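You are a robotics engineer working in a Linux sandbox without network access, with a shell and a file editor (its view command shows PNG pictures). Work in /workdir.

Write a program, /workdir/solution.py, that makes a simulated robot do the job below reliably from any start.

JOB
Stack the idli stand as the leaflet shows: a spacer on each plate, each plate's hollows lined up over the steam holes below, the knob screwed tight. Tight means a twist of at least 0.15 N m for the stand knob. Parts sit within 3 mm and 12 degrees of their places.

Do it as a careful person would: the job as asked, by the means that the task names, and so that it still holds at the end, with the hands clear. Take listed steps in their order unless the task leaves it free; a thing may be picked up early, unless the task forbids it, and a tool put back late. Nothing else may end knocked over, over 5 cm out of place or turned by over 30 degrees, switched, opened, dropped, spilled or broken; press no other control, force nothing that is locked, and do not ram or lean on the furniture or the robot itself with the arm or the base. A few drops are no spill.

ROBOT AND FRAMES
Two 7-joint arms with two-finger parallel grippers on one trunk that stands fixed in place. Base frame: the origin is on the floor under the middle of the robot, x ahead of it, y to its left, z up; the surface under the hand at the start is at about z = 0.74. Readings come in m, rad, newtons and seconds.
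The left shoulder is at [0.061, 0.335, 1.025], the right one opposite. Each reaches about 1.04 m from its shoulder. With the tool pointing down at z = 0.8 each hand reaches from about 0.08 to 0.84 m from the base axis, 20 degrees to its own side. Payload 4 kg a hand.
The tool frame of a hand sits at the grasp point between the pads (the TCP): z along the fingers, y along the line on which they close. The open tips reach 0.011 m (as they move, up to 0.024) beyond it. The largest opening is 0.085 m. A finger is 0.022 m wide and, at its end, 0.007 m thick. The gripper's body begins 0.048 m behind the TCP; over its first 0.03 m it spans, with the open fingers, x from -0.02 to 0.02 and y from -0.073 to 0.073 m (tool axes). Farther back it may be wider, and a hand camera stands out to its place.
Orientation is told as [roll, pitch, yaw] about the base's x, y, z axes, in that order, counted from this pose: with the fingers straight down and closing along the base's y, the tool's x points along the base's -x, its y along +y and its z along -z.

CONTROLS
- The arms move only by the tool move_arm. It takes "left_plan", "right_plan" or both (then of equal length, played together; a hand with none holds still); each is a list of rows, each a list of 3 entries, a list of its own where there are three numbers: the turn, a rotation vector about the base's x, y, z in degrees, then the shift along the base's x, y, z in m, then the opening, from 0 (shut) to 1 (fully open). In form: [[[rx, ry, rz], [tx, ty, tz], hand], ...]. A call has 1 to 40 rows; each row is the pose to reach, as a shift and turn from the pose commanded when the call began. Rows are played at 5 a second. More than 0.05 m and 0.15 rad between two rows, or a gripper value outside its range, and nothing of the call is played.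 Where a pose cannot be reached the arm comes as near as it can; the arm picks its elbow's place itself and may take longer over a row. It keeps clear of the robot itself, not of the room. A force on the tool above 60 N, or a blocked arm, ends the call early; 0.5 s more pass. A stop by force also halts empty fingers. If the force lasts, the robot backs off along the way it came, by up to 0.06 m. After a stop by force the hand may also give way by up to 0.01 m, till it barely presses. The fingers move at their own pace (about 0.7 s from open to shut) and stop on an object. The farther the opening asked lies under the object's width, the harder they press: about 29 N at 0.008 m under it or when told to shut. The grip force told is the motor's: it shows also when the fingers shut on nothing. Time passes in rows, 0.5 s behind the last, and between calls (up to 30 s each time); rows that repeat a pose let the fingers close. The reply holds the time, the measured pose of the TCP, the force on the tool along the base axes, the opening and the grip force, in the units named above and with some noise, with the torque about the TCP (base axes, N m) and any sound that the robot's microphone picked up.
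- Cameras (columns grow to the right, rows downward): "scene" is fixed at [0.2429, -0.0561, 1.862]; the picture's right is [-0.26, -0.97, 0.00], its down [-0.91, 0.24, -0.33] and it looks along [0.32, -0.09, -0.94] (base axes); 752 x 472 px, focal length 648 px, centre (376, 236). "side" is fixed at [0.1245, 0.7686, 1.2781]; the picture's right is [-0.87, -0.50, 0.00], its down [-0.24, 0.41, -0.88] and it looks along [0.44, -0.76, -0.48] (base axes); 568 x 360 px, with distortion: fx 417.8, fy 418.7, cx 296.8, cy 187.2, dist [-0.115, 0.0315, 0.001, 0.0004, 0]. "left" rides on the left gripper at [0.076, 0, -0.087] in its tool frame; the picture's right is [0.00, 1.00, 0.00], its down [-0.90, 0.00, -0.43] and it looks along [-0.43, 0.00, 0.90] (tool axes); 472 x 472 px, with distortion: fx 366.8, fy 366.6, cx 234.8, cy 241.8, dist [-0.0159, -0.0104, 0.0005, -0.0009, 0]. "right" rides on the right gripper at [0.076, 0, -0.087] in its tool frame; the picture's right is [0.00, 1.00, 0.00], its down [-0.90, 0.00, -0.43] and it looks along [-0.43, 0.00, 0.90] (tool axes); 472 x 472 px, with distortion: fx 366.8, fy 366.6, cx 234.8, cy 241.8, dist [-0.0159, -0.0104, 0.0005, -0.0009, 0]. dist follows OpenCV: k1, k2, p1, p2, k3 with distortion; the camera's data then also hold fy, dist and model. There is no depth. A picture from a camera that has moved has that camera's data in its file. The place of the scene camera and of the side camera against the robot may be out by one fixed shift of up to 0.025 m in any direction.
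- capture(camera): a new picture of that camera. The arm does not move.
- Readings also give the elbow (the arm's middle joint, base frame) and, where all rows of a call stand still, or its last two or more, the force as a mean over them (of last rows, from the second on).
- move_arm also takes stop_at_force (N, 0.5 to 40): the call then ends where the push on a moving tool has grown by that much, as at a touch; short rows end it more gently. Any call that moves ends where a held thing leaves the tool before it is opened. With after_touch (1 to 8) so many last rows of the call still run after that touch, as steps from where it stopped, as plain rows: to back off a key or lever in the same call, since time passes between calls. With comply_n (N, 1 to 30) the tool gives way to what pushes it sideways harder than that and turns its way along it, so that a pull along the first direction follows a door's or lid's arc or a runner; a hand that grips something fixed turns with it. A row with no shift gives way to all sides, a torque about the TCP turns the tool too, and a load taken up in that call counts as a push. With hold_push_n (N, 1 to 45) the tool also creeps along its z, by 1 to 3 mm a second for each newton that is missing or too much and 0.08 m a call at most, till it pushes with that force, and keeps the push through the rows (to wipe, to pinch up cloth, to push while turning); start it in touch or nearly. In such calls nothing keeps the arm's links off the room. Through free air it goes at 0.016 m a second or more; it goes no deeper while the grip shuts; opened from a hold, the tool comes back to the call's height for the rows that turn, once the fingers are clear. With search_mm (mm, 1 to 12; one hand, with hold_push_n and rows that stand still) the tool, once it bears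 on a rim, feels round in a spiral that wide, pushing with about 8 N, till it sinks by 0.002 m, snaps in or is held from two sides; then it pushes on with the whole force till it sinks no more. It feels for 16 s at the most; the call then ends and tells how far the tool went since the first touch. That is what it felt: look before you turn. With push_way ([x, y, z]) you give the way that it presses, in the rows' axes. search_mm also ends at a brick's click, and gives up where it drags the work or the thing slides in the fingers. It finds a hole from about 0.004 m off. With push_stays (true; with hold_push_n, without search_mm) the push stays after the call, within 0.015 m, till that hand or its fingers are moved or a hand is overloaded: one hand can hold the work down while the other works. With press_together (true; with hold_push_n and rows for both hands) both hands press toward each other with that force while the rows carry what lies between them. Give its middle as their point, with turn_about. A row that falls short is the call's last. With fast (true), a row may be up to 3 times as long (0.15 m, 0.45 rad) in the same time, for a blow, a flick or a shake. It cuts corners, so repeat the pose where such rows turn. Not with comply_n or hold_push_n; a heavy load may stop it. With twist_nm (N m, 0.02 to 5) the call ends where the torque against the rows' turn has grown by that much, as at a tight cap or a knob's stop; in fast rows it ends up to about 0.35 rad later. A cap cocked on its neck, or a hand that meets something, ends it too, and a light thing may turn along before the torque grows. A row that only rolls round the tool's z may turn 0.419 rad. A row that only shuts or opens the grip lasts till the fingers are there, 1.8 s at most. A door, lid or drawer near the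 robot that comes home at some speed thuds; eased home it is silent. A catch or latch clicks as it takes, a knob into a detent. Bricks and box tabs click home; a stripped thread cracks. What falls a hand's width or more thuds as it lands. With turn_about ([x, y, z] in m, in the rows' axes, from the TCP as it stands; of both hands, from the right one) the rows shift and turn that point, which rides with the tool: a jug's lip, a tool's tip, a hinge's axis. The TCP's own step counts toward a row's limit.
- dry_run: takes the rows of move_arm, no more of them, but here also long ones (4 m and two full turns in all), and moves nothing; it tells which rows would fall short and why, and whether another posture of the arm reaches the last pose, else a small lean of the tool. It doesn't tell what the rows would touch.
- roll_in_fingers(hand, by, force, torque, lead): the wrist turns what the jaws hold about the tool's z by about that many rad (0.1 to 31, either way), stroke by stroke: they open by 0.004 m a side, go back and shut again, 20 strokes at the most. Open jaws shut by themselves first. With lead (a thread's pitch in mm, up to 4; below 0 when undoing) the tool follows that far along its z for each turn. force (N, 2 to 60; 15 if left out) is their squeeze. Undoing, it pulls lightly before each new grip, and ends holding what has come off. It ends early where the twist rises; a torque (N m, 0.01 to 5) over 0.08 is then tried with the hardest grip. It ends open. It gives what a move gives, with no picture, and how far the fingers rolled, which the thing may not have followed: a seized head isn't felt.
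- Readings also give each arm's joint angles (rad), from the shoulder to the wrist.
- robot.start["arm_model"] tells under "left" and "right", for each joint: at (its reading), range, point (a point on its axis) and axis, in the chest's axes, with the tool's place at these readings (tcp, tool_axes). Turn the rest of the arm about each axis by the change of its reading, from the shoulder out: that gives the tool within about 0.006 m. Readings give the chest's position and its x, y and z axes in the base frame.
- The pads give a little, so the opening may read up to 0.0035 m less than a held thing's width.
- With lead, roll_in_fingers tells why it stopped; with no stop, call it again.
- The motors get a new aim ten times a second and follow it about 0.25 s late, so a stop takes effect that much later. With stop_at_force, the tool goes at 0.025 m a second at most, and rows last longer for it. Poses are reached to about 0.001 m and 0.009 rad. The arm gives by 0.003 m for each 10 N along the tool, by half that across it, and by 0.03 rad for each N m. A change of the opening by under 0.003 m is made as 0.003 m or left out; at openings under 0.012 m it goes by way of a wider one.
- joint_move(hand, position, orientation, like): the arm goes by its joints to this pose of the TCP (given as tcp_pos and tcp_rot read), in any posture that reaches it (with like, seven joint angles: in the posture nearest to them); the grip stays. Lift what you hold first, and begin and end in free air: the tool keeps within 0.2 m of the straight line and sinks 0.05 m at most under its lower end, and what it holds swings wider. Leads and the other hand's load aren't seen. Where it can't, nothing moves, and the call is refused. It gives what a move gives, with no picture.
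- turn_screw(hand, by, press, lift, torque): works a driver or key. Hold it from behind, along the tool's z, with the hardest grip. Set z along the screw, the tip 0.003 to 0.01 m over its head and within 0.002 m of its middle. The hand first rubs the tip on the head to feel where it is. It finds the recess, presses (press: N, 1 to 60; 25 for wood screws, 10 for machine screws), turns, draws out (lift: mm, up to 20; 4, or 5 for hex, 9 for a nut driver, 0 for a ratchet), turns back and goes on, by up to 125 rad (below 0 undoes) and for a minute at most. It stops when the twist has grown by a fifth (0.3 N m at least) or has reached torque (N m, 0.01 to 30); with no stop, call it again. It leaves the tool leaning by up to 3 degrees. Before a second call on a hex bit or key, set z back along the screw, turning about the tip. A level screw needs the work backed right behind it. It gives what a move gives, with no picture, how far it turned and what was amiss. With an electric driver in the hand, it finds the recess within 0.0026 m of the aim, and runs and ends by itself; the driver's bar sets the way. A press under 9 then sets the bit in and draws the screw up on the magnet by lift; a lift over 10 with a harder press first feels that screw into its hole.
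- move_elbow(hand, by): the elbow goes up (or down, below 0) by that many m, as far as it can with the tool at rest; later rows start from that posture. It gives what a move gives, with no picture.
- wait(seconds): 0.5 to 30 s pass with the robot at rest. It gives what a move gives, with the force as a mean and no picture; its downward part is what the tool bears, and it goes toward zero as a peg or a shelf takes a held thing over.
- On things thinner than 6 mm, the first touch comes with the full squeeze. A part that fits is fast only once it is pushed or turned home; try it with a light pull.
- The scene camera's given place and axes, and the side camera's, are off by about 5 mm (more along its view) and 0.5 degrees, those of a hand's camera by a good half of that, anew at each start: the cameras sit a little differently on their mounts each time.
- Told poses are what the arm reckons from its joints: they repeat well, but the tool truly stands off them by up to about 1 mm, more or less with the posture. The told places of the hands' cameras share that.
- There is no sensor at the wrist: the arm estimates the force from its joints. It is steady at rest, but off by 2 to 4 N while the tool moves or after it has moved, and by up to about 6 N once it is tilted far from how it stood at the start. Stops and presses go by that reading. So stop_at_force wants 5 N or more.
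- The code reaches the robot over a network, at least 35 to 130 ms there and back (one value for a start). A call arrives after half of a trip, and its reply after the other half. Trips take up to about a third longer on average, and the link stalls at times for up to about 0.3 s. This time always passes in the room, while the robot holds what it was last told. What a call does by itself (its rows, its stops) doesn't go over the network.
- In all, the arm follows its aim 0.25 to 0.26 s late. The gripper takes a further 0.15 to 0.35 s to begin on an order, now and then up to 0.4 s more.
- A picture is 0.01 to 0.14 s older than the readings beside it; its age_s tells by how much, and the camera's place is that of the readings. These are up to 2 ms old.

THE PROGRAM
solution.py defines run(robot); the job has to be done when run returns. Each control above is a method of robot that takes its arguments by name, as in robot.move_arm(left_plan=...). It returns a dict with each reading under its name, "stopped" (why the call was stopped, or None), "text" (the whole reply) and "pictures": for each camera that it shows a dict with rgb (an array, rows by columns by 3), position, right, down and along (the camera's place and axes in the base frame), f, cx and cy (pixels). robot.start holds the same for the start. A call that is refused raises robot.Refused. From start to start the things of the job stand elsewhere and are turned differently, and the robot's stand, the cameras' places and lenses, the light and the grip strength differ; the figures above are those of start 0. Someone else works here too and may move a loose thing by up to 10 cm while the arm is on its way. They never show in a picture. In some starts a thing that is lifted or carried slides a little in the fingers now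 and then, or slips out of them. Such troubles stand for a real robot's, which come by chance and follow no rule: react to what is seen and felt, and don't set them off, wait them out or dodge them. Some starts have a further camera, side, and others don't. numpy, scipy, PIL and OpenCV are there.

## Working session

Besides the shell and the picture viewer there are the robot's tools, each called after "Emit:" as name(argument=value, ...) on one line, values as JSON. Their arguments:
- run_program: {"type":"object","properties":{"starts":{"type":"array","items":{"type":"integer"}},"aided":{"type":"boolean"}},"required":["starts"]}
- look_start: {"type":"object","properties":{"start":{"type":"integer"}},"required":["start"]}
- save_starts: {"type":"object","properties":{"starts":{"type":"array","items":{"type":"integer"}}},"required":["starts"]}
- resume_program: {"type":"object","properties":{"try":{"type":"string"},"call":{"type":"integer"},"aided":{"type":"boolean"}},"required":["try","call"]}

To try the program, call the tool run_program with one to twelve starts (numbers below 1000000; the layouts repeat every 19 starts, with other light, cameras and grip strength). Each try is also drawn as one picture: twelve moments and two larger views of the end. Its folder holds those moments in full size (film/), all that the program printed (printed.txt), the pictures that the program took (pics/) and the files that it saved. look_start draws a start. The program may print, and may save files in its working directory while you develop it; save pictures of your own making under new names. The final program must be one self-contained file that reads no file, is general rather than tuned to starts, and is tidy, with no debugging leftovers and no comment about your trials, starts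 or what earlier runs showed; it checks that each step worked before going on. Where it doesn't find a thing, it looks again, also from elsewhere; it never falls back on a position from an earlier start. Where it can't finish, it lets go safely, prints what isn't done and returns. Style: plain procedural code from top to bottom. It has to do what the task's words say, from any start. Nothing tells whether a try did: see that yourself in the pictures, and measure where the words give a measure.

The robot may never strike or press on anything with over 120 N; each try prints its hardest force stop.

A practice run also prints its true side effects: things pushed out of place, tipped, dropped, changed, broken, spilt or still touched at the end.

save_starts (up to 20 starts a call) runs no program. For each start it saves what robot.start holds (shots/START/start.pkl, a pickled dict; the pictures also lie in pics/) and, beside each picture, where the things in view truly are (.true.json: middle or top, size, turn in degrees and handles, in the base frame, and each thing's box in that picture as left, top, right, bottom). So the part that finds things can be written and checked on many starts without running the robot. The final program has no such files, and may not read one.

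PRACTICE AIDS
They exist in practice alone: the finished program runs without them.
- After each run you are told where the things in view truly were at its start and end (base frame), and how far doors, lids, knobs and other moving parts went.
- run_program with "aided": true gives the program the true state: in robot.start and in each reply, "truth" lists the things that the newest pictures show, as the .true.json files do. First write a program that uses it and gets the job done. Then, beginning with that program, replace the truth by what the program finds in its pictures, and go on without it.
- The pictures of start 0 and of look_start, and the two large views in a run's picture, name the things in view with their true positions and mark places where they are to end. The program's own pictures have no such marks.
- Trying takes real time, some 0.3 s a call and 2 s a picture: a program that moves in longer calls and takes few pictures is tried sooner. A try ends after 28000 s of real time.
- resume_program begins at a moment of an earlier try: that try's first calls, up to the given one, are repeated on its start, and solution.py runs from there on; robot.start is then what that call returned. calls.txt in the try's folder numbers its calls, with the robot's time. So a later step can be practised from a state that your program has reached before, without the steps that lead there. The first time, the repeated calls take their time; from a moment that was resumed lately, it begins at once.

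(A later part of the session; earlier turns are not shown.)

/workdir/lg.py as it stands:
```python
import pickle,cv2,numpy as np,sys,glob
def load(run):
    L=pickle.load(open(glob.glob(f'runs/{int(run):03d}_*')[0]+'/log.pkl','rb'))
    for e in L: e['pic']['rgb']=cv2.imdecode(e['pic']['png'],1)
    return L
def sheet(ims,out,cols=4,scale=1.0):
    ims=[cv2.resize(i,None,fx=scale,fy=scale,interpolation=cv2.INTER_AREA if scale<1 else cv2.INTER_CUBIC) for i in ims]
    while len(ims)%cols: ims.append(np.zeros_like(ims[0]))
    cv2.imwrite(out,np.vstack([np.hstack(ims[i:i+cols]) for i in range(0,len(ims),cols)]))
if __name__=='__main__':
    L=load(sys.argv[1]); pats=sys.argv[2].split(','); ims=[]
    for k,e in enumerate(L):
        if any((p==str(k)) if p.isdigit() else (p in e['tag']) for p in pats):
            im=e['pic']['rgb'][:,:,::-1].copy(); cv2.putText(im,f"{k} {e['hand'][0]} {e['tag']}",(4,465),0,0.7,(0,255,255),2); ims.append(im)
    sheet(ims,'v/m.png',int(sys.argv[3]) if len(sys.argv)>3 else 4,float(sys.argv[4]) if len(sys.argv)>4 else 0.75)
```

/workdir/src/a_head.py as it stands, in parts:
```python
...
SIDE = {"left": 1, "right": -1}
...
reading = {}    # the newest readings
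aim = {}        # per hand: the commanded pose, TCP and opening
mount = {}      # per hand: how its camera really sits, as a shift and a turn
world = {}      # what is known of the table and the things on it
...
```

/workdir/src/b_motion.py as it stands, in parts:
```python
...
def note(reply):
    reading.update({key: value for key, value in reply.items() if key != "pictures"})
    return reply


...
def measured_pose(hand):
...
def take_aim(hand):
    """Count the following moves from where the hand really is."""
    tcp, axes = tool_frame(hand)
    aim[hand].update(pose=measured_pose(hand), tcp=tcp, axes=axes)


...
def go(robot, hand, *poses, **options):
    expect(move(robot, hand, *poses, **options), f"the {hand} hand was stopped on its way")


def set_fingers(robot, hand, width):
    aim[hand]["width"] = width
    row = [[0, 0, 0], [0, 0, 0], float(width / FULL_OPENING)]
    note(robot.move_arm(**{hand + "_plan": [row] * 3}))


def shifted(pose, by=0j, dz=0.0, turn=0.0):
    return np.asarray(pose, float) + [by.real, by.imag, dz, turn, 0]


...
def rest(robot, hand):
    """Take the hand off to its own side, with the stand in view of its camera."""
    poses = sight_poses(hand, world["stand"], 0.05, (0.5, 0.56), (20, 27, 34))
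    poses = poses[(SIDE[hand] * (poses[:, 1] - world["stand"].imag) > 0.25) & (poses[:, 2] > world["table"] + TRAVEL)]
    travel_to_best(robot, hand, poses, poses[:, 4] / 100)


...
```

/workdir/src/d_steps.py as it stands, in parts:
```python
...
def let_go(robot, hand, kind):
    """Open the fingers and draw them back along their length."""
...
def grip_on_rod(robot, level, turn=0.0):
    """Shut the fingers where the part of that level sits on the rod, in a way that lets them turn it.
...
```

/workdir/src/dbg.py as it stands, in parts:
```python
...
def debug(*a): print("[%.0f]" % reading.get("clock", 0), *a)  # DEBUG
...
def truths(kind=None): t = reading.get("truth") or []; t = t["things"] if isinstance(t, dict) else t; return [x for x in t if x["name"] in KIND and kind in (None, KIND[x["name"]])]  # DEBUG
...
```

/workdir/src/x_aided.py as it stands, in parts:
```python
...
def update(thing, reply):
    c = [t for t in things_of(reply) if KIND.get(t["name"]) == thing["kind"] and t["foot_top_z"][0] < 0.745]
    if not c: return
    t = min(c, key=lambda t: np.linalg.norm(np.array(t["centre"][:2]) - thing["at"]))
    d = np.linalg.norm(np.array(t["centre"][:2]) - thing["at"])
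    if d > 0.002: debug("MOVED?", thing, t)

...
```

```bash
cd /workdir && grep -v TRUTH runs/021_start9/printed.txt | cut -c1-250 | sed -n 1,100p; echo; grep -v TRUTH runs/021_start16/printed.txt | cut -c1-250 | sed -n 5,50p
```

```text
[51] stock 0 (0.6553+0.0511j) [('plate', (0.7-0.148j)), ('plate', (0.565-0.335j)), ('plate', (0.653+0.254j)), ('plate', (0.674+0.517j)), ('spacer', (0.448+0.127j)), ('spacer', (0.556+0.003j)), ('spacer', (0.489-0.178j)), ('spacer', (0.529+0.363j)), (
[51] table (-0.6799999999999997, 0.6850000000000014) 0.8500000000000006 []
[78] calibrated left [ 5.2238  1.5878 -4.1716] [ 0.0056 -0.1492  0.215 ] [ 0.6592  0.2547 -0.0189 -0.0009] [0.1504 0.3175]
[104] calibrated right [ 0.2982 -1.6475  1.1168] [ 0.0172 -0.094  -0.0412] [ 0.5658 -0.3366  1.4791 -0.0004] [0.0723 0.1702]
[112] stock 0 (0.6613+0.0502j) [('plate', (0.7-0.149j)), ('plate', (0.565-0.336j)), ('plate', (0.66+0.254j)), ('plate', (0.68+0.516j)), ('spacer', (0.452+0.128j)), ('spacer', (0.561+0.002j)), ('spacer', (0.49-0.18j)), ('spacer', (0.534+0.363j)), ('kn
[124] plan plate 0.77 ('left', array([  0.6597,   0.2541,   0.7564, 270.    ,  37.    ]), array([  0.6613,   0.0502,   0.7724, 270.    ,  37.    ]))
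[127] stand (0.6612+0.0521j) 0.0 0 (1.2+2.1j)
[131] see plate ((2.2+2.3j), 88.7)
[132] see plate ((1.6+2j), 88.9)
[138] picked plate -0.0 0.0172 20.4 ((2.1-0.8j), -2.5, 'tilt', 0, 'yaw', 179)
[138] low leg [-0.022, -0.031, -0.091] [-0.001  0.177 -0.148  0.     0.   ]
[140] watch (0.1-0j) True
[147] peck 0j 13.3 ((2.2-1j), -3.1, 'tilt', 0, 'yaw', 179)
[155] seat True [ 0.5313 -0.0038  0.0089]
[162] stand (0.6614+0.0518j) -1.1 12 (1.4+1.8j)
[164] plan spacer 0.85 ('left', array([  0.4524,   0.1282,   0.7424, 210.    ,  37.    ]), array([  0.6614,   0.0518,   0.7864, 270.    ,  37.    ]))
[167] stand (0.6618+0.0521j) -1.1 12 (1.8+2.1j)
[171] see spacer ((2.3+0.6j), 0.0)
[173] see spacer ((2.4+0.6j), 0.0)
[178] picked spacer 0.0001 0.0176 21.2 ((1.6+0.1j), 5.5, 'tilt', 0, 'yaw', 99)
[178] low leg [0.02, -0.034, -0.083] [ -0.145   0.052  -0.16  -41.538   0.   ]
[180] watch (0.1-0.1j) True
[188] peck 0j 13.4 ((2.3-0.7j), 5.0, 'tilt', 0, 'yaw', 99)
[195] seat True [ 0.3337 -0.2672  0.4089]
[202] plan plate 0.72 ('right', array([   0.7004,   -0.1493,    0.7564, -285.    ,   25.    ]), array([   0.6618,    0.0521,    0.8044, -306.2189,   25.    ]))
[206] stand (0.6618+0.0506j) -0.7 12 (1.8+0.6j)
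[209] see plate ((0.7+0.2j), 65.1)
[210] see plate ((0.7+0.5j), 65.1)
[216] picked plate -0.0002 0.0176 20.5 ((-0.7+0.3j), -2.1, 'tilt', 0, 'yaw', 350)
[216] low leg [-0.048, -0.12, -0.18] [ 0.039 -0.2   -0.148 20.825  0.   ]
[217] watch (-0.1+0j) True
[224] peck 0j 12.4 ((-1.5+0.3j), -3.0, 'tilt', 0, 'yaw', 353)
[231] seat True [ 0.4051 -0.0178 -0.2213]
[237] stand (0.6617+0.0505j) 48.7 12 (1.7+0.5j)
[240] yaw off -4.4
[242] stand (0.662+0.0516j) 48.3 10 (2+1.6j)
[260] stand (0.6623+0.0512j) 48.5 10 (2.3+1.2j)
[263] yaw off -4.2
[265] stand (0.6622+0.051j) 48.5 10 (2.2+1j)
[284] stand (0.6621+0.0508j) 48.4 10 (1.1+0.8j)
[286] yaw off -4.1
[288] stand (0.6623+0.0505j) 48.4 10 (1.3+0.5j)
[307] stand (0.6626+0.0503j) 48.1 10 (1.6+0.3j)
Setback: the plate does not stay lined up.
[341] stock 3 (0.6628+0.0495j) [('plate', (0.566-0.336j)), ('plate', (0.681+0.516j)), ('spacer', (0.561+0.002j)), ('spacer', (0.49-0.179j)), ('spacer', (0.534+0.363j)), ('knob', (0.486+0.007j))]
[341] table (-0.6799999999999997, 0.6850000000000014) 0.8500000000000006 []
[355] yaw off -4.0
[355] plan spacer 0.94 ('right', array([   0.4902,   -0.1791,    0.7424, -225.    ,   25.    ]), array([   0.6628,    0.0495,    0.8184, -285.    ,   25.    ]))
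[358] stand (0.662+0.05j) 48.6 11 (1+0j)
[362] see spacer ((0.3+0.5j), 0.0)
[363] see spacer ((0.3+0.7j), 0.0)
[368] picked spacer 0.0002 0.0172 21.0 ((0.7-0.1j), 5.5, 'tilt', 0, 'yaw', 213)
[368] low leg [0.099, 0.027, -0.033] [-0.084 -0.112 -0.16  29.231  0.   ]
[371] watch (0.1-0j) True
[378] peck 0j 12.9 ((0.4-0.1j), 5.5, 'tilt', 0, 'yaw', 214)
[385] seat True [-0.0557 -0.2346 -0.1197]
[392] plan spacer inf None
Setback: a spacer is out of reach.
[423] stock 4 (0.6633+0.0493j) [('plate', (0.566-0.336j)), ('plate', (0.68+0.516j)), ('spacer', (0.562+0.002j)), ('spacer', (0.534+0.363j)), ('knob', (0.486+0.007j))]
[423] table (-0.6849999999999997, 0.6800000000000015) 0.8500000000000006 []
[436] plan plate 1.17 ('right', array([   0.5658,   -0.3362,    0.7564, -285.    ,   25.    ]), array([   0.6633,    0.0493,    0.8364, -276.4967,   25.    ]))
[439] stand (0.6616+0.0498j) 48.6 9 (0.6-0.2j)
[443] see plate ((0.7+0.4j), 84.7)
[445] see plate ((0.7+0.6j), 84.8)
[450] picked plate -0.0 0.0176 20.5 ((-0.4-0.2j), -2.7, 'tilt', 0, 'yaw', 10)
[450] low leg [0.146, 0.074, 0.014] [-0.049 -0.198 -0.148 -4.551  0.   ]
[453] watch (0.1+0.1j) True
[460] peck 0j 12.6 ((-0.4+0.5j), -2.8, 'tilt', 0, 'yaw', 7)
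[466] seat True [0.5676 0.4068 0.0812]
[472] stand (0.6622+0.05j) -0.3 12 (1.2+0j)
[475] yaw off 3.9
[475] plan spacer 0.98 ('left', array([  0.534 ,   0.3631,   0.7424, 255.    ,  15.    ]), array([  0.6622,   0.05  ,   0.8504, 285.    ,  15.    ]))
[477] stand (0.6633+0.0507j) -0.7 12 (2.3+0.7j)
[481] see spacer ((1.3+2j), 0.0)
[482] see spacer ((1+1.7j), 0.0)
[487] picked spacer 0.0001 0.0176 20.5 ((2.2-0.3j), 5.8, 'tilt', 0, 'yaw', 350)
[487] low leg [0.151, 0.079, 0.019] [ -0.053   0.128  -0.16  -12.308   0.   ]
[490] watch (-0.1-0j) True
[498] peck 0j 13.0 ((1-1.1j), 5.6, 'tilt', 1, 'yaw', 351)
[503] seat True [-0.0326  0.3445 -0.0937]
[509] plan plate 1.21 ('left', array([  0.6805,   0.5161,   0.7564, 330.    ,  15.    ]), array([  0.6633,   0.0507,   0.8684, 278.3613,  15.    ]))
[512] stand (0.6639+0.0506j) -0.7 12 (1.9+0.6j)
[516] see plate ((1.2+2.3j), 5.8)
[518] see plate ((1.1+2.4j), 5.8)
[523] picked plate -0.0002 0.018 20.7 ((0.3-1.3j), -2.6, 'tilt', 0, 'yaw', 306)
[523] low leg [0.216, 0.144, 0.084] [ 0.007  0.204 -0.148 22.44   0.   ]
[526] watch (0.1+0.1j) True
[534] peck 0j 12.5 ((0.2-1.6j), -2.9, 'tilt', 0, 'yaw', 306)
[538] seat True [0.0875 0.0469 0.3638]
[544] stand (0.6639+0.0508j) 44.7 12 (1.9+0.8j)
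[546] yaw off -0.3
[546] plan spacer 2.1 ('left', array([ 0.5615,  0.0019,  0.7424, 30.    , 37.    ]), array([ 0.6639,  0.0508,  0.8824, 30.    , 37.    ]))
[555] stand (0.6646+0.0509j) 44.8 10 (2.6+0.9j)
[559] see spacer ((-1.1+1.2j), 0.0)
[560] see spacer ((-1+0.3j), 0.0)
[566] picked spacer -0.0 0.018 21.2 ((1-0.4j), 5.6, 'tilt', 0, 'yaw', 303)
[566] low leg [-0.048, -0.12, -0.18] [-0.106 -0.049 -0.16   0.     0.   ]
[567] watch (-0+0j) True
[574] peck 0j 8.6 ((0.5-0.5j), 6.2, 'tilt', 19, 'yaw', 286)
[575] move fell short left [ 0.665  0.051  0.889 30.    37.   ] [-0.0011 -0.001   0.0119] []

[113] stock 0 (0.4436+0.0025j) [('plate', (0.549-0.2j)), ('plate', (0.56+0.228j)), ('plate', (0.396+0.355j)), ('plate', (0.482-0.387j)), ('spacer', (0.33+0.16j)), ('spacer', (0.36-0.217j)), ('spacer', (0.326-0.035j)), ('spacer', (0.304-0.081j)), ('kn
[125] plan plate 0.81 ('right', array([   0.5492,   -0.2001,    0.7571, -240.    ,   37.    ]), array([   0.4436,    0.0025,    0.7731, -210.    ,   37.    ]))
[129] stand (0.4443+0.0025j) 0.0 0 (-0.7+0.5j)
[133] see plate ((-1.1-0.5j), 64.4)
[135] see plate None
Setback: a plate is no longer where it was.
[171] stock 0 (0.4435+0.0026j) [('plate', (0.485-0.148j)), ('plate', (0.561+0.228j)), ('plate', (0.396+0.355j)), ('plate', (0.482-0.387j)), ('spacer', (0.33+0.16j)), ('spacer', (0.36-0.217j)), ('spacer', (0.326-0.035j)), ('spacer', (0.304-0.081j)), (
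[171] table (-0.6799999999999997, 0.6800000000000015) 0.7150000000000005 []
[184] plan plate 0.67 ('right', array([   0.4852,   -0.1477,    0.7571, -225.    ,   37.    ]), array([   0.4435,    0.0026,    0.7731, -225.    ,   37.    ]))
[188] stand (0.4442+0.0023j) 0.0 0 (-0.8+0.3j)
[191] see plate ((-1.3-0.5j), 65.0)
[193] see plate ((-1.5-0.3j), 65.0)
[198] picked plate 0.0001 0.0172 19.8 ((0.1-0.1j), -3.0, 'tilt', 0, 'yaw', 290)
[198] low leg [-0.048, -0.08, -0.14] [ 0.04  -0.151 -0.148  0.     0.   ]
[199] watch (-0.1+0.2j) True
[207] peck 0j 13.2 ((-0.2+0.2j), -2.9, 'tilt', 0, 'yaw', 290)
[215] seat True [ 0.5697  0.3223 -0.1903]
[222] stand (0.4447+0.0027j) 64.4 12 (-0.3+0.7j)
[225] plan spacer 0.87 ('left', array([ 0.3042, -0.0805,  0.7431, 45.    , 37.    ]), array([ 0.4447,  0.0027,  0.7871, 45.    , 37.    ]))
[234] stand (0.4438+0.0024j) 64.8 12 (-1.2+0.4j)
[238] see spacer ((-0.7+0.2j), 0.0)
[239] see spacer ((-0.6+0.4j), 0.0)
[244] picked spacer -0.0005 0.018 20.0 ((-0.2-0.6j), 5.0, 'tilt', 0, 'yaw', 269)
[244] low leg [-0.04, -0.086, -0.138] [-0.133 -0.081 -0.16   0.     0.   ]
[246] watch (-0.1+0.1j) True
[254] peck 0j 12.7 ((0.7-0.3j), 4.6, 'tilt', 0, 'yaw', 269)
[261] seat True [-0.1097 -0.2335 -0.0088]
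[275] plan plate 0.81 ('left', array([  0.5612,   0.2283,   0.7571, 240.    ,  25.    ]), array([  0.4438,   0.0024,   0.8051, 188.3022,  25.    ]))
[279] stand (0.4442+0.0024j) 64.8 10 (-0.8+0.4j)
[284] see plate ((-0.8-0j), 71.5)
[285] see plate ((-0.3-0.2j), 71.5)
[291] picked plate 0.0004 0.018 19.9 (0.3j, -3.4, 'tilt', 0, 'yaw', 192)
[291] low leg [-0.003, -0.075, -0.135] [ 0.095  0.185 -0.148 42.397  0.   ]
[293] watch (-0-0.1j) True
[300] peck 0j 12.6 ((-0.5-0.3j), -3.5, 'tilt', 0, 'yaw', 181)
[307] seat True [-0.0952 -0.6041  0.6652]
[314] stand (0.4448+0.0021j) 9.2 11 (-0.2-0.9j)
[317] yaw off 10.6
[320] stand (0.4455+0.0028j) 8.7 11 (0.5-0.2j)
[340] stand (0.4456+0.0033j) 20.2 12 (0.6+0.3j)
[342] yaw off -0.4
[342] plan spacer 0.81 ('right', array([   0.3597,   -0.2169,    0.7431, -210.    ,   25.    ]), array([   0.4456,    0.0033,    0.8191, -210.    ,   25.    ]))
[346] stand (0.4455+0.0031j) 20.3 8 (0.5+0.1j)
[351] see spacer ((-0.8-0.7j), 0.0)
[352] see spacer ((-0.8-0.8j), 0.0)
[358] picked spacer -0.0003 0.018 19.2 ((-1.1+0.2j), 4.8, 'tilt', 0, 'yaw', 94)
```

```bash
cd /workdir && grep -v TRUTH runs/021_start9/printed.txt | cut -c1-250 | sed -n 100,118p; sed -n '/^ *[0-9]* .*/p' runs/021_start9/calls.txt | awk '{print}' | grep -n "" | sed -n 128,150p | cut -c1-300; head -3 runs/021_start9/calls.txt | cut -c1-300
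```

```text
[575] move fell short left [ 0.665  0.051  0.889 30.    37.   ] [-0.0011 -0.001   0.0119] []
[578] seat True [-0.1027 -0.6717 -1.8031]
[591] plan knob 0.74 ('right', array([   0.4857,    0.0071,    0.7484, -255.    ,   25.    ]), array([   0.6646,    0.0509,    0.9114, -285.    ,   25.    ]))
[594] stand (0.6646+0.0501j) 45.3 12 (1.6+0.1j)
[597] see knob ((0.7+0j), 0.0)
[599] see knob ((0.3+1.1j), 0.0)
[604] picked knob -0.0001 0.0317 20.8 ((-0.5+0.3j), 7.8, 'tilt', 0, 'yaw', 105)
[604] low leg [-0.048, -0.12, -0.18] [-0.18  -0.045 -0.16  30.     0.   ]
[605] watch (0.1+0.1j) True
[612] move fell short right [   0.665    0.05     0.903 -285.      25.   ] [-0.0005 -0.0002  0.0086] []
[612] peck 0j 4.4 ((-0.2+0.1j), 7.0, 'tilt', 0, 'yaw', 105)
[616] move fell short right [   0.659    0.03     0.957 -284.828   24.981] [ 0.0004  0.0003 -0.0084] []
[619] strokes ('left', array([  0.6646,   0.0501,   0.9114, 300.    ,   0.    ]), 270) 2.006417086394775
[622] stand (0.6659+0.051j) 44.8 12 (1.9+1j)
[637] free 270 [-4.1, -1.3, 4.1] 0.01
[659] free 540 [-1.5, 0.2, 4.7] -0.07
[682] free 810 [1.6, -0.2, 2.0] -0.05
[706] free 1080 [-1.0, -0.8, 4.0] -0.18
[728] free 1350 [-1.9, -1.7, 3.0] -0.01
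128:128 260.4 s capture
129:129 262.7 s move_arm
130:130 265.1 s move_arm
131:131 265.1 s capture
132:132 266.9 s move_arm
133:133 270.3 s move_arm
134:134 273.6 s move_arm
135:135 275.6 s move_arm
136:136 277.7 s move_arm
137:137 279.3 s move_arm
138:138 282.0 s move_arm
139:139 283.7 s move_arm
140:140 283.7 s capture
141:141 286.0 s move_arm
142:142 288.4 s move_arm
143:143 288.4 s capture
144:144 290.3 s move_arm
145:145 293.7 s move_arm
146:146 297.0 s move_arm
147:147 298.8 s move_arm
148:148 300.9 s move_arm
149:149 302.5 s move_arm
150:150 305.2 s move_arm
1 1.2 s move_arm
2 1.9 s move_arm
3 3.3 s move_arm
```

```bash
cd /workdir && sed -n 108,128p runs/021_start9/calls.txt; grep -n "Setback\|slipped" runs/01[3-9]*/printed.txt runs/021*/printed.txt | grep -v "out of reach" | cut -c1-160; for f in $(grep -l "no longer where" runs/0*/printed.txt); do echo $f; grep -B4 "no longer where" $f | cut -c1-140; done; python - <<'E'
import lg
L=lg.load(21 ) if 0 else None
import pickle
L=pickle.load(open('runs/021_start9/log.pkl','rb'))
for k,e in enumerate(L):
    if 230<e['reading']['clock']<265: print(k,e['tag'],e['hand'],e['reading']['clock'],e['stand'],e['table'],e['colour'],e['mount'])
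E
```

```text
108 216.7 s capture
109 220.2 s move_arm
110 223.9 s move_arm
111 228.3 s move_arm
112 230.9 s move_arm
113 232.5 s move_arm
114 235.2 s move_arm
115 237.1 s move_arm
116 237.2 s capture
117 239.8 s move_arm
118 242.1 s move_arm
119 242.2 s capture
120 244.0 s move_arm
121 247.3 s move_arm
122 250.7 s move_arm
123 252.2 s move_arm
124 254.3 s move_arm
125 255.9 s move_arm
126 258.6 s move_arm
127 260.3 s move_arm
128 260.4 s capture
runs/013_start3/printed.txt:48:Setback: a plate is no longer where it was.
runs/016_start0/printed.txt:12:Setback: the left hand was stopped on its way.
runs/016_start0/printed.txt:88:Setback: the stand is no longer where it was.
runs/016_start0/printed.txt:96:Setback: the stand is no longer where it was.
runs/016_start0/printed.txt:105:Setback: the stand is no longer where it was.
runs/016_start10/printed.txt:54:Setback: the left hand was stopped on its way.
runs/016_start10/printed.txt:96:Setback: the stand is no longer where it was.
runs/016_start12/printed.txt:59:Setback: the stand is no longer where it was.
runs/016_start16/printed.txt:26:Setback: the spacer did not come to rest at its height.
runs/016_start16/printed.txt:40:Setback: the spacer did not come to rest at its height.
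runs/016_start16/printed.txt:54:Setback: the spacer did not come to rest at its height.
runs/016_start16/printed.txt:68:Setback: the spacer did not come to rest at its height.
runs/016_start7/printed.txt:33:Setback: the fingers missed the plate.
runs/019_start10/printed.txt:12:Setback: a part slipped out of the left hand.
runs/019_start10/printed.txt:18:Setback: not to be seen: spacer.
runs/019_start10/printed.txt:24:Setback: not to be seen: spacer.
runs/019_start10/printed.txt:30:Setback: not to be seen: spacer.
runs/021_start10/printed.txt:60:Setback: a part slipped out of the left hand.
runs/021_start16/printed.txt:10:Setback: a plate is no longer where it was.
runs/021_start9/printed.txt:44:Setback: the plate does not stay lined up.
runs/013_start3/printed.txt
[271] plan plate 1.2 ('right', array([   0.4707,   -0.4632,    0.7575, -270.    ,   25.    ]), array([   0.4949,   -0.0397,    0.8375, -207.
[274] stand (0.4951-0.0399j) 43.0 11 (0.1-0.9j)
[279] see plate (0.2j, 25.6)
[280] see plate None
Setback: a plate is no longer where it was.
runs/016_start0/printed.txt
[458] plan spacer 1.58 ('right', array([  0.5748,   0.0288,   0.7434, -15.    ,  37.    ]), array([  0.6789,  -0.0435,   0.8834, -15.    ,  
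[470] see spacer ((-2.3+1.1j), 0.0)
[471] see spacer ((-2.7+0.4j), 0.0)
[476] picked spacer -0.0004 0.0182 28.7 ((3.2+0.3j), 4.7, 'tilt', 0, 'yaw', 235)
Setback: the stand is no longer where it was.
--
[546] plan spacer 1.6 ('right', array([  0.5756,   0.0299,   0.7434, -15.    ,  37.    ]), array([  0.6789,  -0.0434,   0.8834, -15.    ,  3
[558] see spacer ((-2.4+0.8j), 0.0)
[560] see spacer ((-2.6+0.6j), 0.0)
[565] picked spacer -0.0006 0.0182 28.6 ((2+0j), 4.4, 'tilt', 0, 'yaw', 235)
Setback: the stand is no longer where it was.
--
[632] plan spacer 1.69 ('right', array([  0.5774,   0.031 ,   0.7434, -15.    ,  37.    ]), array([  0.6792,  -0.0436,   0.8834, -15.    ,  
[644] see spacer ((-2.3+1.1j), 0.0)
[646] see spacer ((-3.5+0.8j), 0.0)
[651] picked spacer 0.0001 0.0172 28.9 ((3.2+0j), 4.3, 'tilt', 0, 'yaw', 253)
Setback: the stand is no longer where it was.
runs/016_start10/printed.txt
[520] plan spacer 0.73 ('right', array([   0.47  ,   -0.25  ,    0.7433, -225.    ,   15.    ]), array([   0.4731,   -0.0126,    0.8833, -22
[524] see spacer ((0.7-0.6j), 0.0)
[525] see spacer ((0.5-0.2j), 0.0)
[531] picked spacer 0.0005 0.0181 30.6 ((1.2-0j), 4.5, 'tilt', 0, 'yaw', 11)
Setback: the stand is no longer where it was.
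runs/016_start12/printed.txt
[317] plan spacer 0.92 ('right', array([   0.5248,   -0.2321,    0.7429, -240.    ,   25.    ]), array([   0.7185,   -0.0394,    0.8509, -30
[322] see spacer ((0.6-0.2j), 0.0)
[323] see spacer ((0.3-0.4j), 0.0)
[329] picked spacer -0.0 0.0176 34.8 ((0.1+1.4j), 4.8, 'tilt', 0, 'yaw', 63)
Setback: the stand is no longer where it was.
runs/018_start11/printed.txt
[266] stand (0.6031+0.059j) 20.4 12 (0.1-1j)
[269] plan spacer 0.81 ('right', array([   0.4543,   -0.1176,    0.7434, -225.    ,   25.    ]), array([   0.6031,    0.059 ,    0.8194, -25
[274] see spacer ((0.6+0.8j), 0.0)
[275] see spacer None
[275] setback a spacer is no longer where it was
runs/020_start1/printed.txt
[320] LANDED spacer [0.592, -0.01, 0.779] tilt 90 yaw -91.0 from stand 0.065
[356] plan spacer 0.94 ('left', array([  0.4579,   0.1262,   0.7438, 240.    ,  37.    ]), array([  0.6375,  -0.0569,   0.7878, 270.    ,  3
[360] see spacer ((-0.4+1.1j), 0.0)
[362] see spacer None
[362] setback a spacer is no longer where it was
runs/020_start17/printed.txt
                                           ~~~~~~~~^^^^^^^^^^^^^^^^^
  File "solution.py", line 917, in add_part
    ahead = pick_up(robot, hand, thing, pick)
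  File "solution.py", line 737, in pick_up
    expect(sighting, f"a {kind} is no longer where it was")
    ~~~~~~^^^^^^^^^^^^^^^^^^^^^^^^^^^^^^^^^^^^^^^^^^^^^^^^^
  File "solution.py", line 73, in expect
    raise Setback(otherwise)
<run_path>.Setback: a plate is no longer where it was
runs/020_start7/printed.txt
  File "solution.py", line 915, in add_part
    measure_stand(robot, hand, place[3])
    ~~~~~~~~~~~~~^^^^^^^^^^^^^^^^^^^^^^^
  File "solution.py", line 719, in measure_stand
    raise Setback("the stand is no longer where it was")
<run_path>.Setback: the stand is no longer where it was
runs/021_start16/printed.txt
[125] plan plate 0.81 ('right', array([   0.5492,   -0.2001,    0.7571, -240.    ,   37.    ]), array([   0.4436,    0.0025,    0.7731, -210
[129] stand (0.4443+0.0025j) 0.0 0 (-0.7+0.5j)
[133] see plate ((-1.1-0.5j), 64.4)
[135] see plate None
Setback: a plate is no longer where it was.
32 measure_stand right 237.1 (0.6617633021726175+0.05062599726422743j) 0.7393941154890973 [ 0.05515511 -0.0180082  -0.03782932] {'left': array([ 5.22380228e-03,  1.58781397e-03, -4.17158312e-03,  9.82383241e-05,
       -2.60432453e-03,  3.75274660e-03]), 'right': array([ 0.00029818, -0.00164752,  0.00111675,  0.00029966, -0.00164089,
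       -0.00071859])}
33 measure_stand left 242.1 (0.661704745021098+0.05052471072622714j) 0.7393941154890973 [ 0.05515511 -0.0180082  -0.03782932] {'left': array([ 5.22380228e-03,  1.58781397e-03, -4.17158312e-03,  9.82383241e-05,
       -2.60432453e-03,  3.75274660e-03]), 'right': array([ 0.00029818, -0.00164752,  0.00111675,  0.00029966, -0.00164089,
       -0.00071859])}
34 measure_stand left 260.3 (0.6620156370822861+0.05155087572431732j) 0.7393941154890973 [ 0.05515511 -0.0180082  -0.03782932] {'left': array([ 5.22380228e-03,  1.58781397e-03, -4.17158312e-03,  9.82383241e-05,
       -2.60432453e-03,  3.75274660e-03]), 'right': array([ 0.00029818, -0.00164752,  0.00111675,  0.00029966, -0.00164089,
       -0.00071859])}
```

```bash
cd /workdir && cat > src/x_line.py <<'E'
def restore(robot, **w):
    note(robot.start)
    world.update({"table": 0.74, "calibrated": True, "stacked": 0, "turned": 0, "held": None, "lost at": None, "tried": [], "things": [], "ends": (-0.68, 0.68), "leaflet": 0.85})
    world.update(w)
    for hand in SIDE:
        aim[hand] = {"pose": np.array([0, 0, 0, SIDE[hand] * 200, 0.]), "width": reading[hand + "_width"]}; take_aim(hand)
def run(robot):
    mount.update({'left': np.array([ 5.22380228e-03,  1.58781397e-03, -4.17158312e-03,  9.82383241e-05, -2.60432453e-03,  3.75274660e-03]), 'right': np.array([ 0.00029818, -0.00164752,  0.00111675,  0.00029966, -0.00164089, -0.00071859])})
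    restore(robot, table=0.7393941, stand=0.6617+0.0505j, stacked=3, colour=np.array([0.05515511, -0.0180082, -0.03782932]))
    print(reading.keys(), aim)
    def st(hand, tag):
        note(robot.capture(camera=hand)); debug(tag, np.round(measured_pose(hand), 4), reading[hand + "_width"], reading[hand + "_ft_force"], [(t["centre"], t["yaw"], t["tilt"]) for t in truths("plate") if abs(t["centre"][1] - 0.05) < 0.02])
    for turn in (-4.4, -8, 6):
        hand, g = grip_on_rod(robot, 2, turn); st(hand, "gripped")
        pose = aim[hand]["pose"]
        go(robot, hand, shifted(pose, dz=0.003), swing=0.06); st(hand, "lifted")
        go(robot, hand, shifted(pose, dz=0.003, turn=turn), swing=0.06); st(hand, "turned")
        go(robot, hand, shifted(pose, turn=turn), swing=0.06); st(hand, "lowered")
        set_fingers(robot, hand, 0.034); st(hand, "opened")
        let_go(robot, hand, "plate"); st(hand, "left")
        rest(robot, hand)
E
cat > mkx.sh <<'E'
#!/bin/bash
cd /workdir; cat src/a_head.py src/dbg.py src/b_motion.py src/c_seeing.py src/d_steps.py src/e_strays.py src/f_job.py "$@" > solution.py; python -m py_compile solution.py
E
chmod +x mkx.sh; ./mkx.sh src/x_line.py
```

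```text
(no output)
```

Emit:
resume_program(try="021_start9", call=117, aided=true)

```text
start 9: the program ran to its end; ended at 314 s after 57 calls; force stops 0; side effects: none; picture: runs/022_start9/film.png
truly, at the start (base frame, m): idli stand base middle [0.66, 0.05, 0.824], turned 90.0 degrees; idli plate middle [0.658, 0.253, 0.754], turned 89.0 degrees; plate spacer middle [0.533, 0.361, 0.748], turned -115.0 degrees; idli plate middle [0.7, -0.15, 0.754], turned 65.0 degrees; plate spacer middle [0.49, -0.18, 0.748], turned -12.0 degrees; idli plate middle [0.679, 0.515, 0.754], turned -84.0 degrees; plate spacer middle [0.45, 0.127, 0.748], turned -51.0 degrees; idli plate middle [0.565, -0.337, 0.754], turned 85.0 degrees; plate spacer middle [0.56, 0.001, 0.748], turned -27.0 degrees; stand knob middle [0.484, 0.005, 0.755], turned -150.0 degrees
truly, at the end (base frame, m): idli stand base middle [0.661, 0.05, 0.824], turned 90.0 degrees; idli plate middle [0.661, 0.05, 0.77], turned 89.0 degrees; plate spacer middle [0.533, 0.361, 0.748], turned -115.0 degrees; idli plate middle [0.662, 0.05, 0.802], turned 52.0 degrees; plate spacer middle [0.49, -0.18, 0.748], turned -12.0 degrees; idli plate middle [0.679, 0.515, 0.754], turned -84.0 degrees; plate spacer middle [0.662, 0.05, 0.792], turned 10.0 degrees; idli plate middle [0.565, -0.337, 0.754], turned 85.0 degrees; plate spacer middle [0.56, 0.001, 0.748], turned -27.0 degrees; stand knob middle [0.484, 0.005, 0.755], turned -150.0 degrees
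0.662    0.0508   0.8071 265.643   24.8664] 0.0172 [-1.0, -1.5, -1.5] [([0.661, 0.05, 0.77], 89.0, 0), ([0.661, 0.05, 0.804], 49.0, 0)]
[256] lowered [  0.6623   0.0512   0.8047 265.6911  24.8664] 0.0172 [-1.1, 0.3, -0.9] [([0.661, 0.05, 0.77], 89.0, 0), ([0.661, 0.05, 0.802], 49.0, 0)]
[258] opened [  0.6623   0.0512   0.8047 265.6911  24.8664] 0.0337 [-0.6, 0.0, -0.5] [([0.661, 0.05, 0.77], 89.0, 0), ([0.661, 0.05, 0.802], 49.0, 0)]
[262] left [  0.6635   0.0725   0.9396 265.6432  24.7518] 0.0337 [-0.3, -1.0, -0.6] [([0.661, 0.05, 0.77], 89.0, 0), ([0.661, 0.05, 0.802], 49.0, 0)]
[267] stand (0.6623+0.0515j) 48.4 10 (2.3+1.5j)
[277] gripped [  0.6627   0.0516   0.8045 269.8647  24.9237] 0.0172 [-0.8, -1.0, 0.4] [([0.661, 0.05, 0.77], 89.0, 0), ([0.661, 0.05, 0.802], 53.0, 0)]
[278] lifted [  0.6622   0.0521   0.8073 269.8647  24.9237] 0.0172 [-0.8, -1.0, -0.9] [([0.661, 0.05, 0.77], 89.0, 0), ([0.661, 0.05, 0.805], 53.0, 0)]
[280] turned [  0.6629   0.0515   0.8072 262.1232  25.0957] 0.0172 [0.1, -1.7, -0.9] [([0.661, 0.05, 0.77], 89.0, 0), ([0.661, 0.05, 0.805], 45.0, 0)]
[281] lowered [  0.6629   0.0514   0.8045 262.1232  25.0957] 0.0172 [1.4, -1.3, -1.0] [([0.661, 0.05, 0.77], 89.0, 0), ([0.661, 0.05, 0.802], 45.0, 0)]
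[283] opened [  0.6629   0.0514   0.8045 262.1232  25.0957] 0.0337 [1.4, -1.3, 0.3] [([0.661, 0.05, 0.77], 89.0, 0), ([0.661, 0.05, 0.802], 45.0, 0)]
[287] left [  0.6658   0.073    0.9398 262.1475  25.0956] 0.0337 [-0.7, -1.4, 0.0] [([0.661, 0.05, 0.77], 89.0, 0), ([0.661, 0.05, 0.802], 45.0, 0)]
[292] stand (0.6627+0.0509j) 45.0 10 (1.7+0.9j)
[302] gripped [  0.6626   0.051    0.8042 269.9395  25.2102] 0.0176 [-0.3, -1.0, -0.2] [([0.661, 0.05, 0.77], 89.0, 0), ([0.662, 0.05, 0.802], 45.0, 0)]
[303] lifted [  0.6624   0.0511   0.8073 269.8907  25.2103] 0.0176 [-1.1, -1.4, -0.9] [([0.661, 0.05, 0.77], 89.0, 0), ([0.661, 0.05, 0.805], 45.0, 0)]
[305] turned [  0.6626   0.051    0.8073 276.1674  24.981 ] 0.0176 [-1.4, -1.7, -0.8] [([0.661, 0.05, 0.77], 89.0, 0), ([0.662, 0.05, 0.805], 52.0, 0)]
[306] lowered [  0.6629   0.0508   0.8044 276.119   24.981 ] 0.0176 [0.0, -2.5, -0.9] [([0.661, 0.05, 0.77], 89.0, 0), ([0.662, 0.05, 0.802], 52.0, 0)]
[308] opened [  0.6629   0.0508   0.8044 276.119   24.981 ] 0.0343 [0.1, -2.6, -0.5] [([0.661, 0.05, 0.77], 89.0, 0), ([0.662, 0.05, 0.802], 52.0, 0)]
[312] left [  0.6609   0.0724   0.94   276.1674  24.981 ] 0.0343 [0.4, -0.7, -0.3] [([0.661, 0.05, 0.77], 89.0, 0), ([0.662, 0.05, 0.802], 52.0, 0)]
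```

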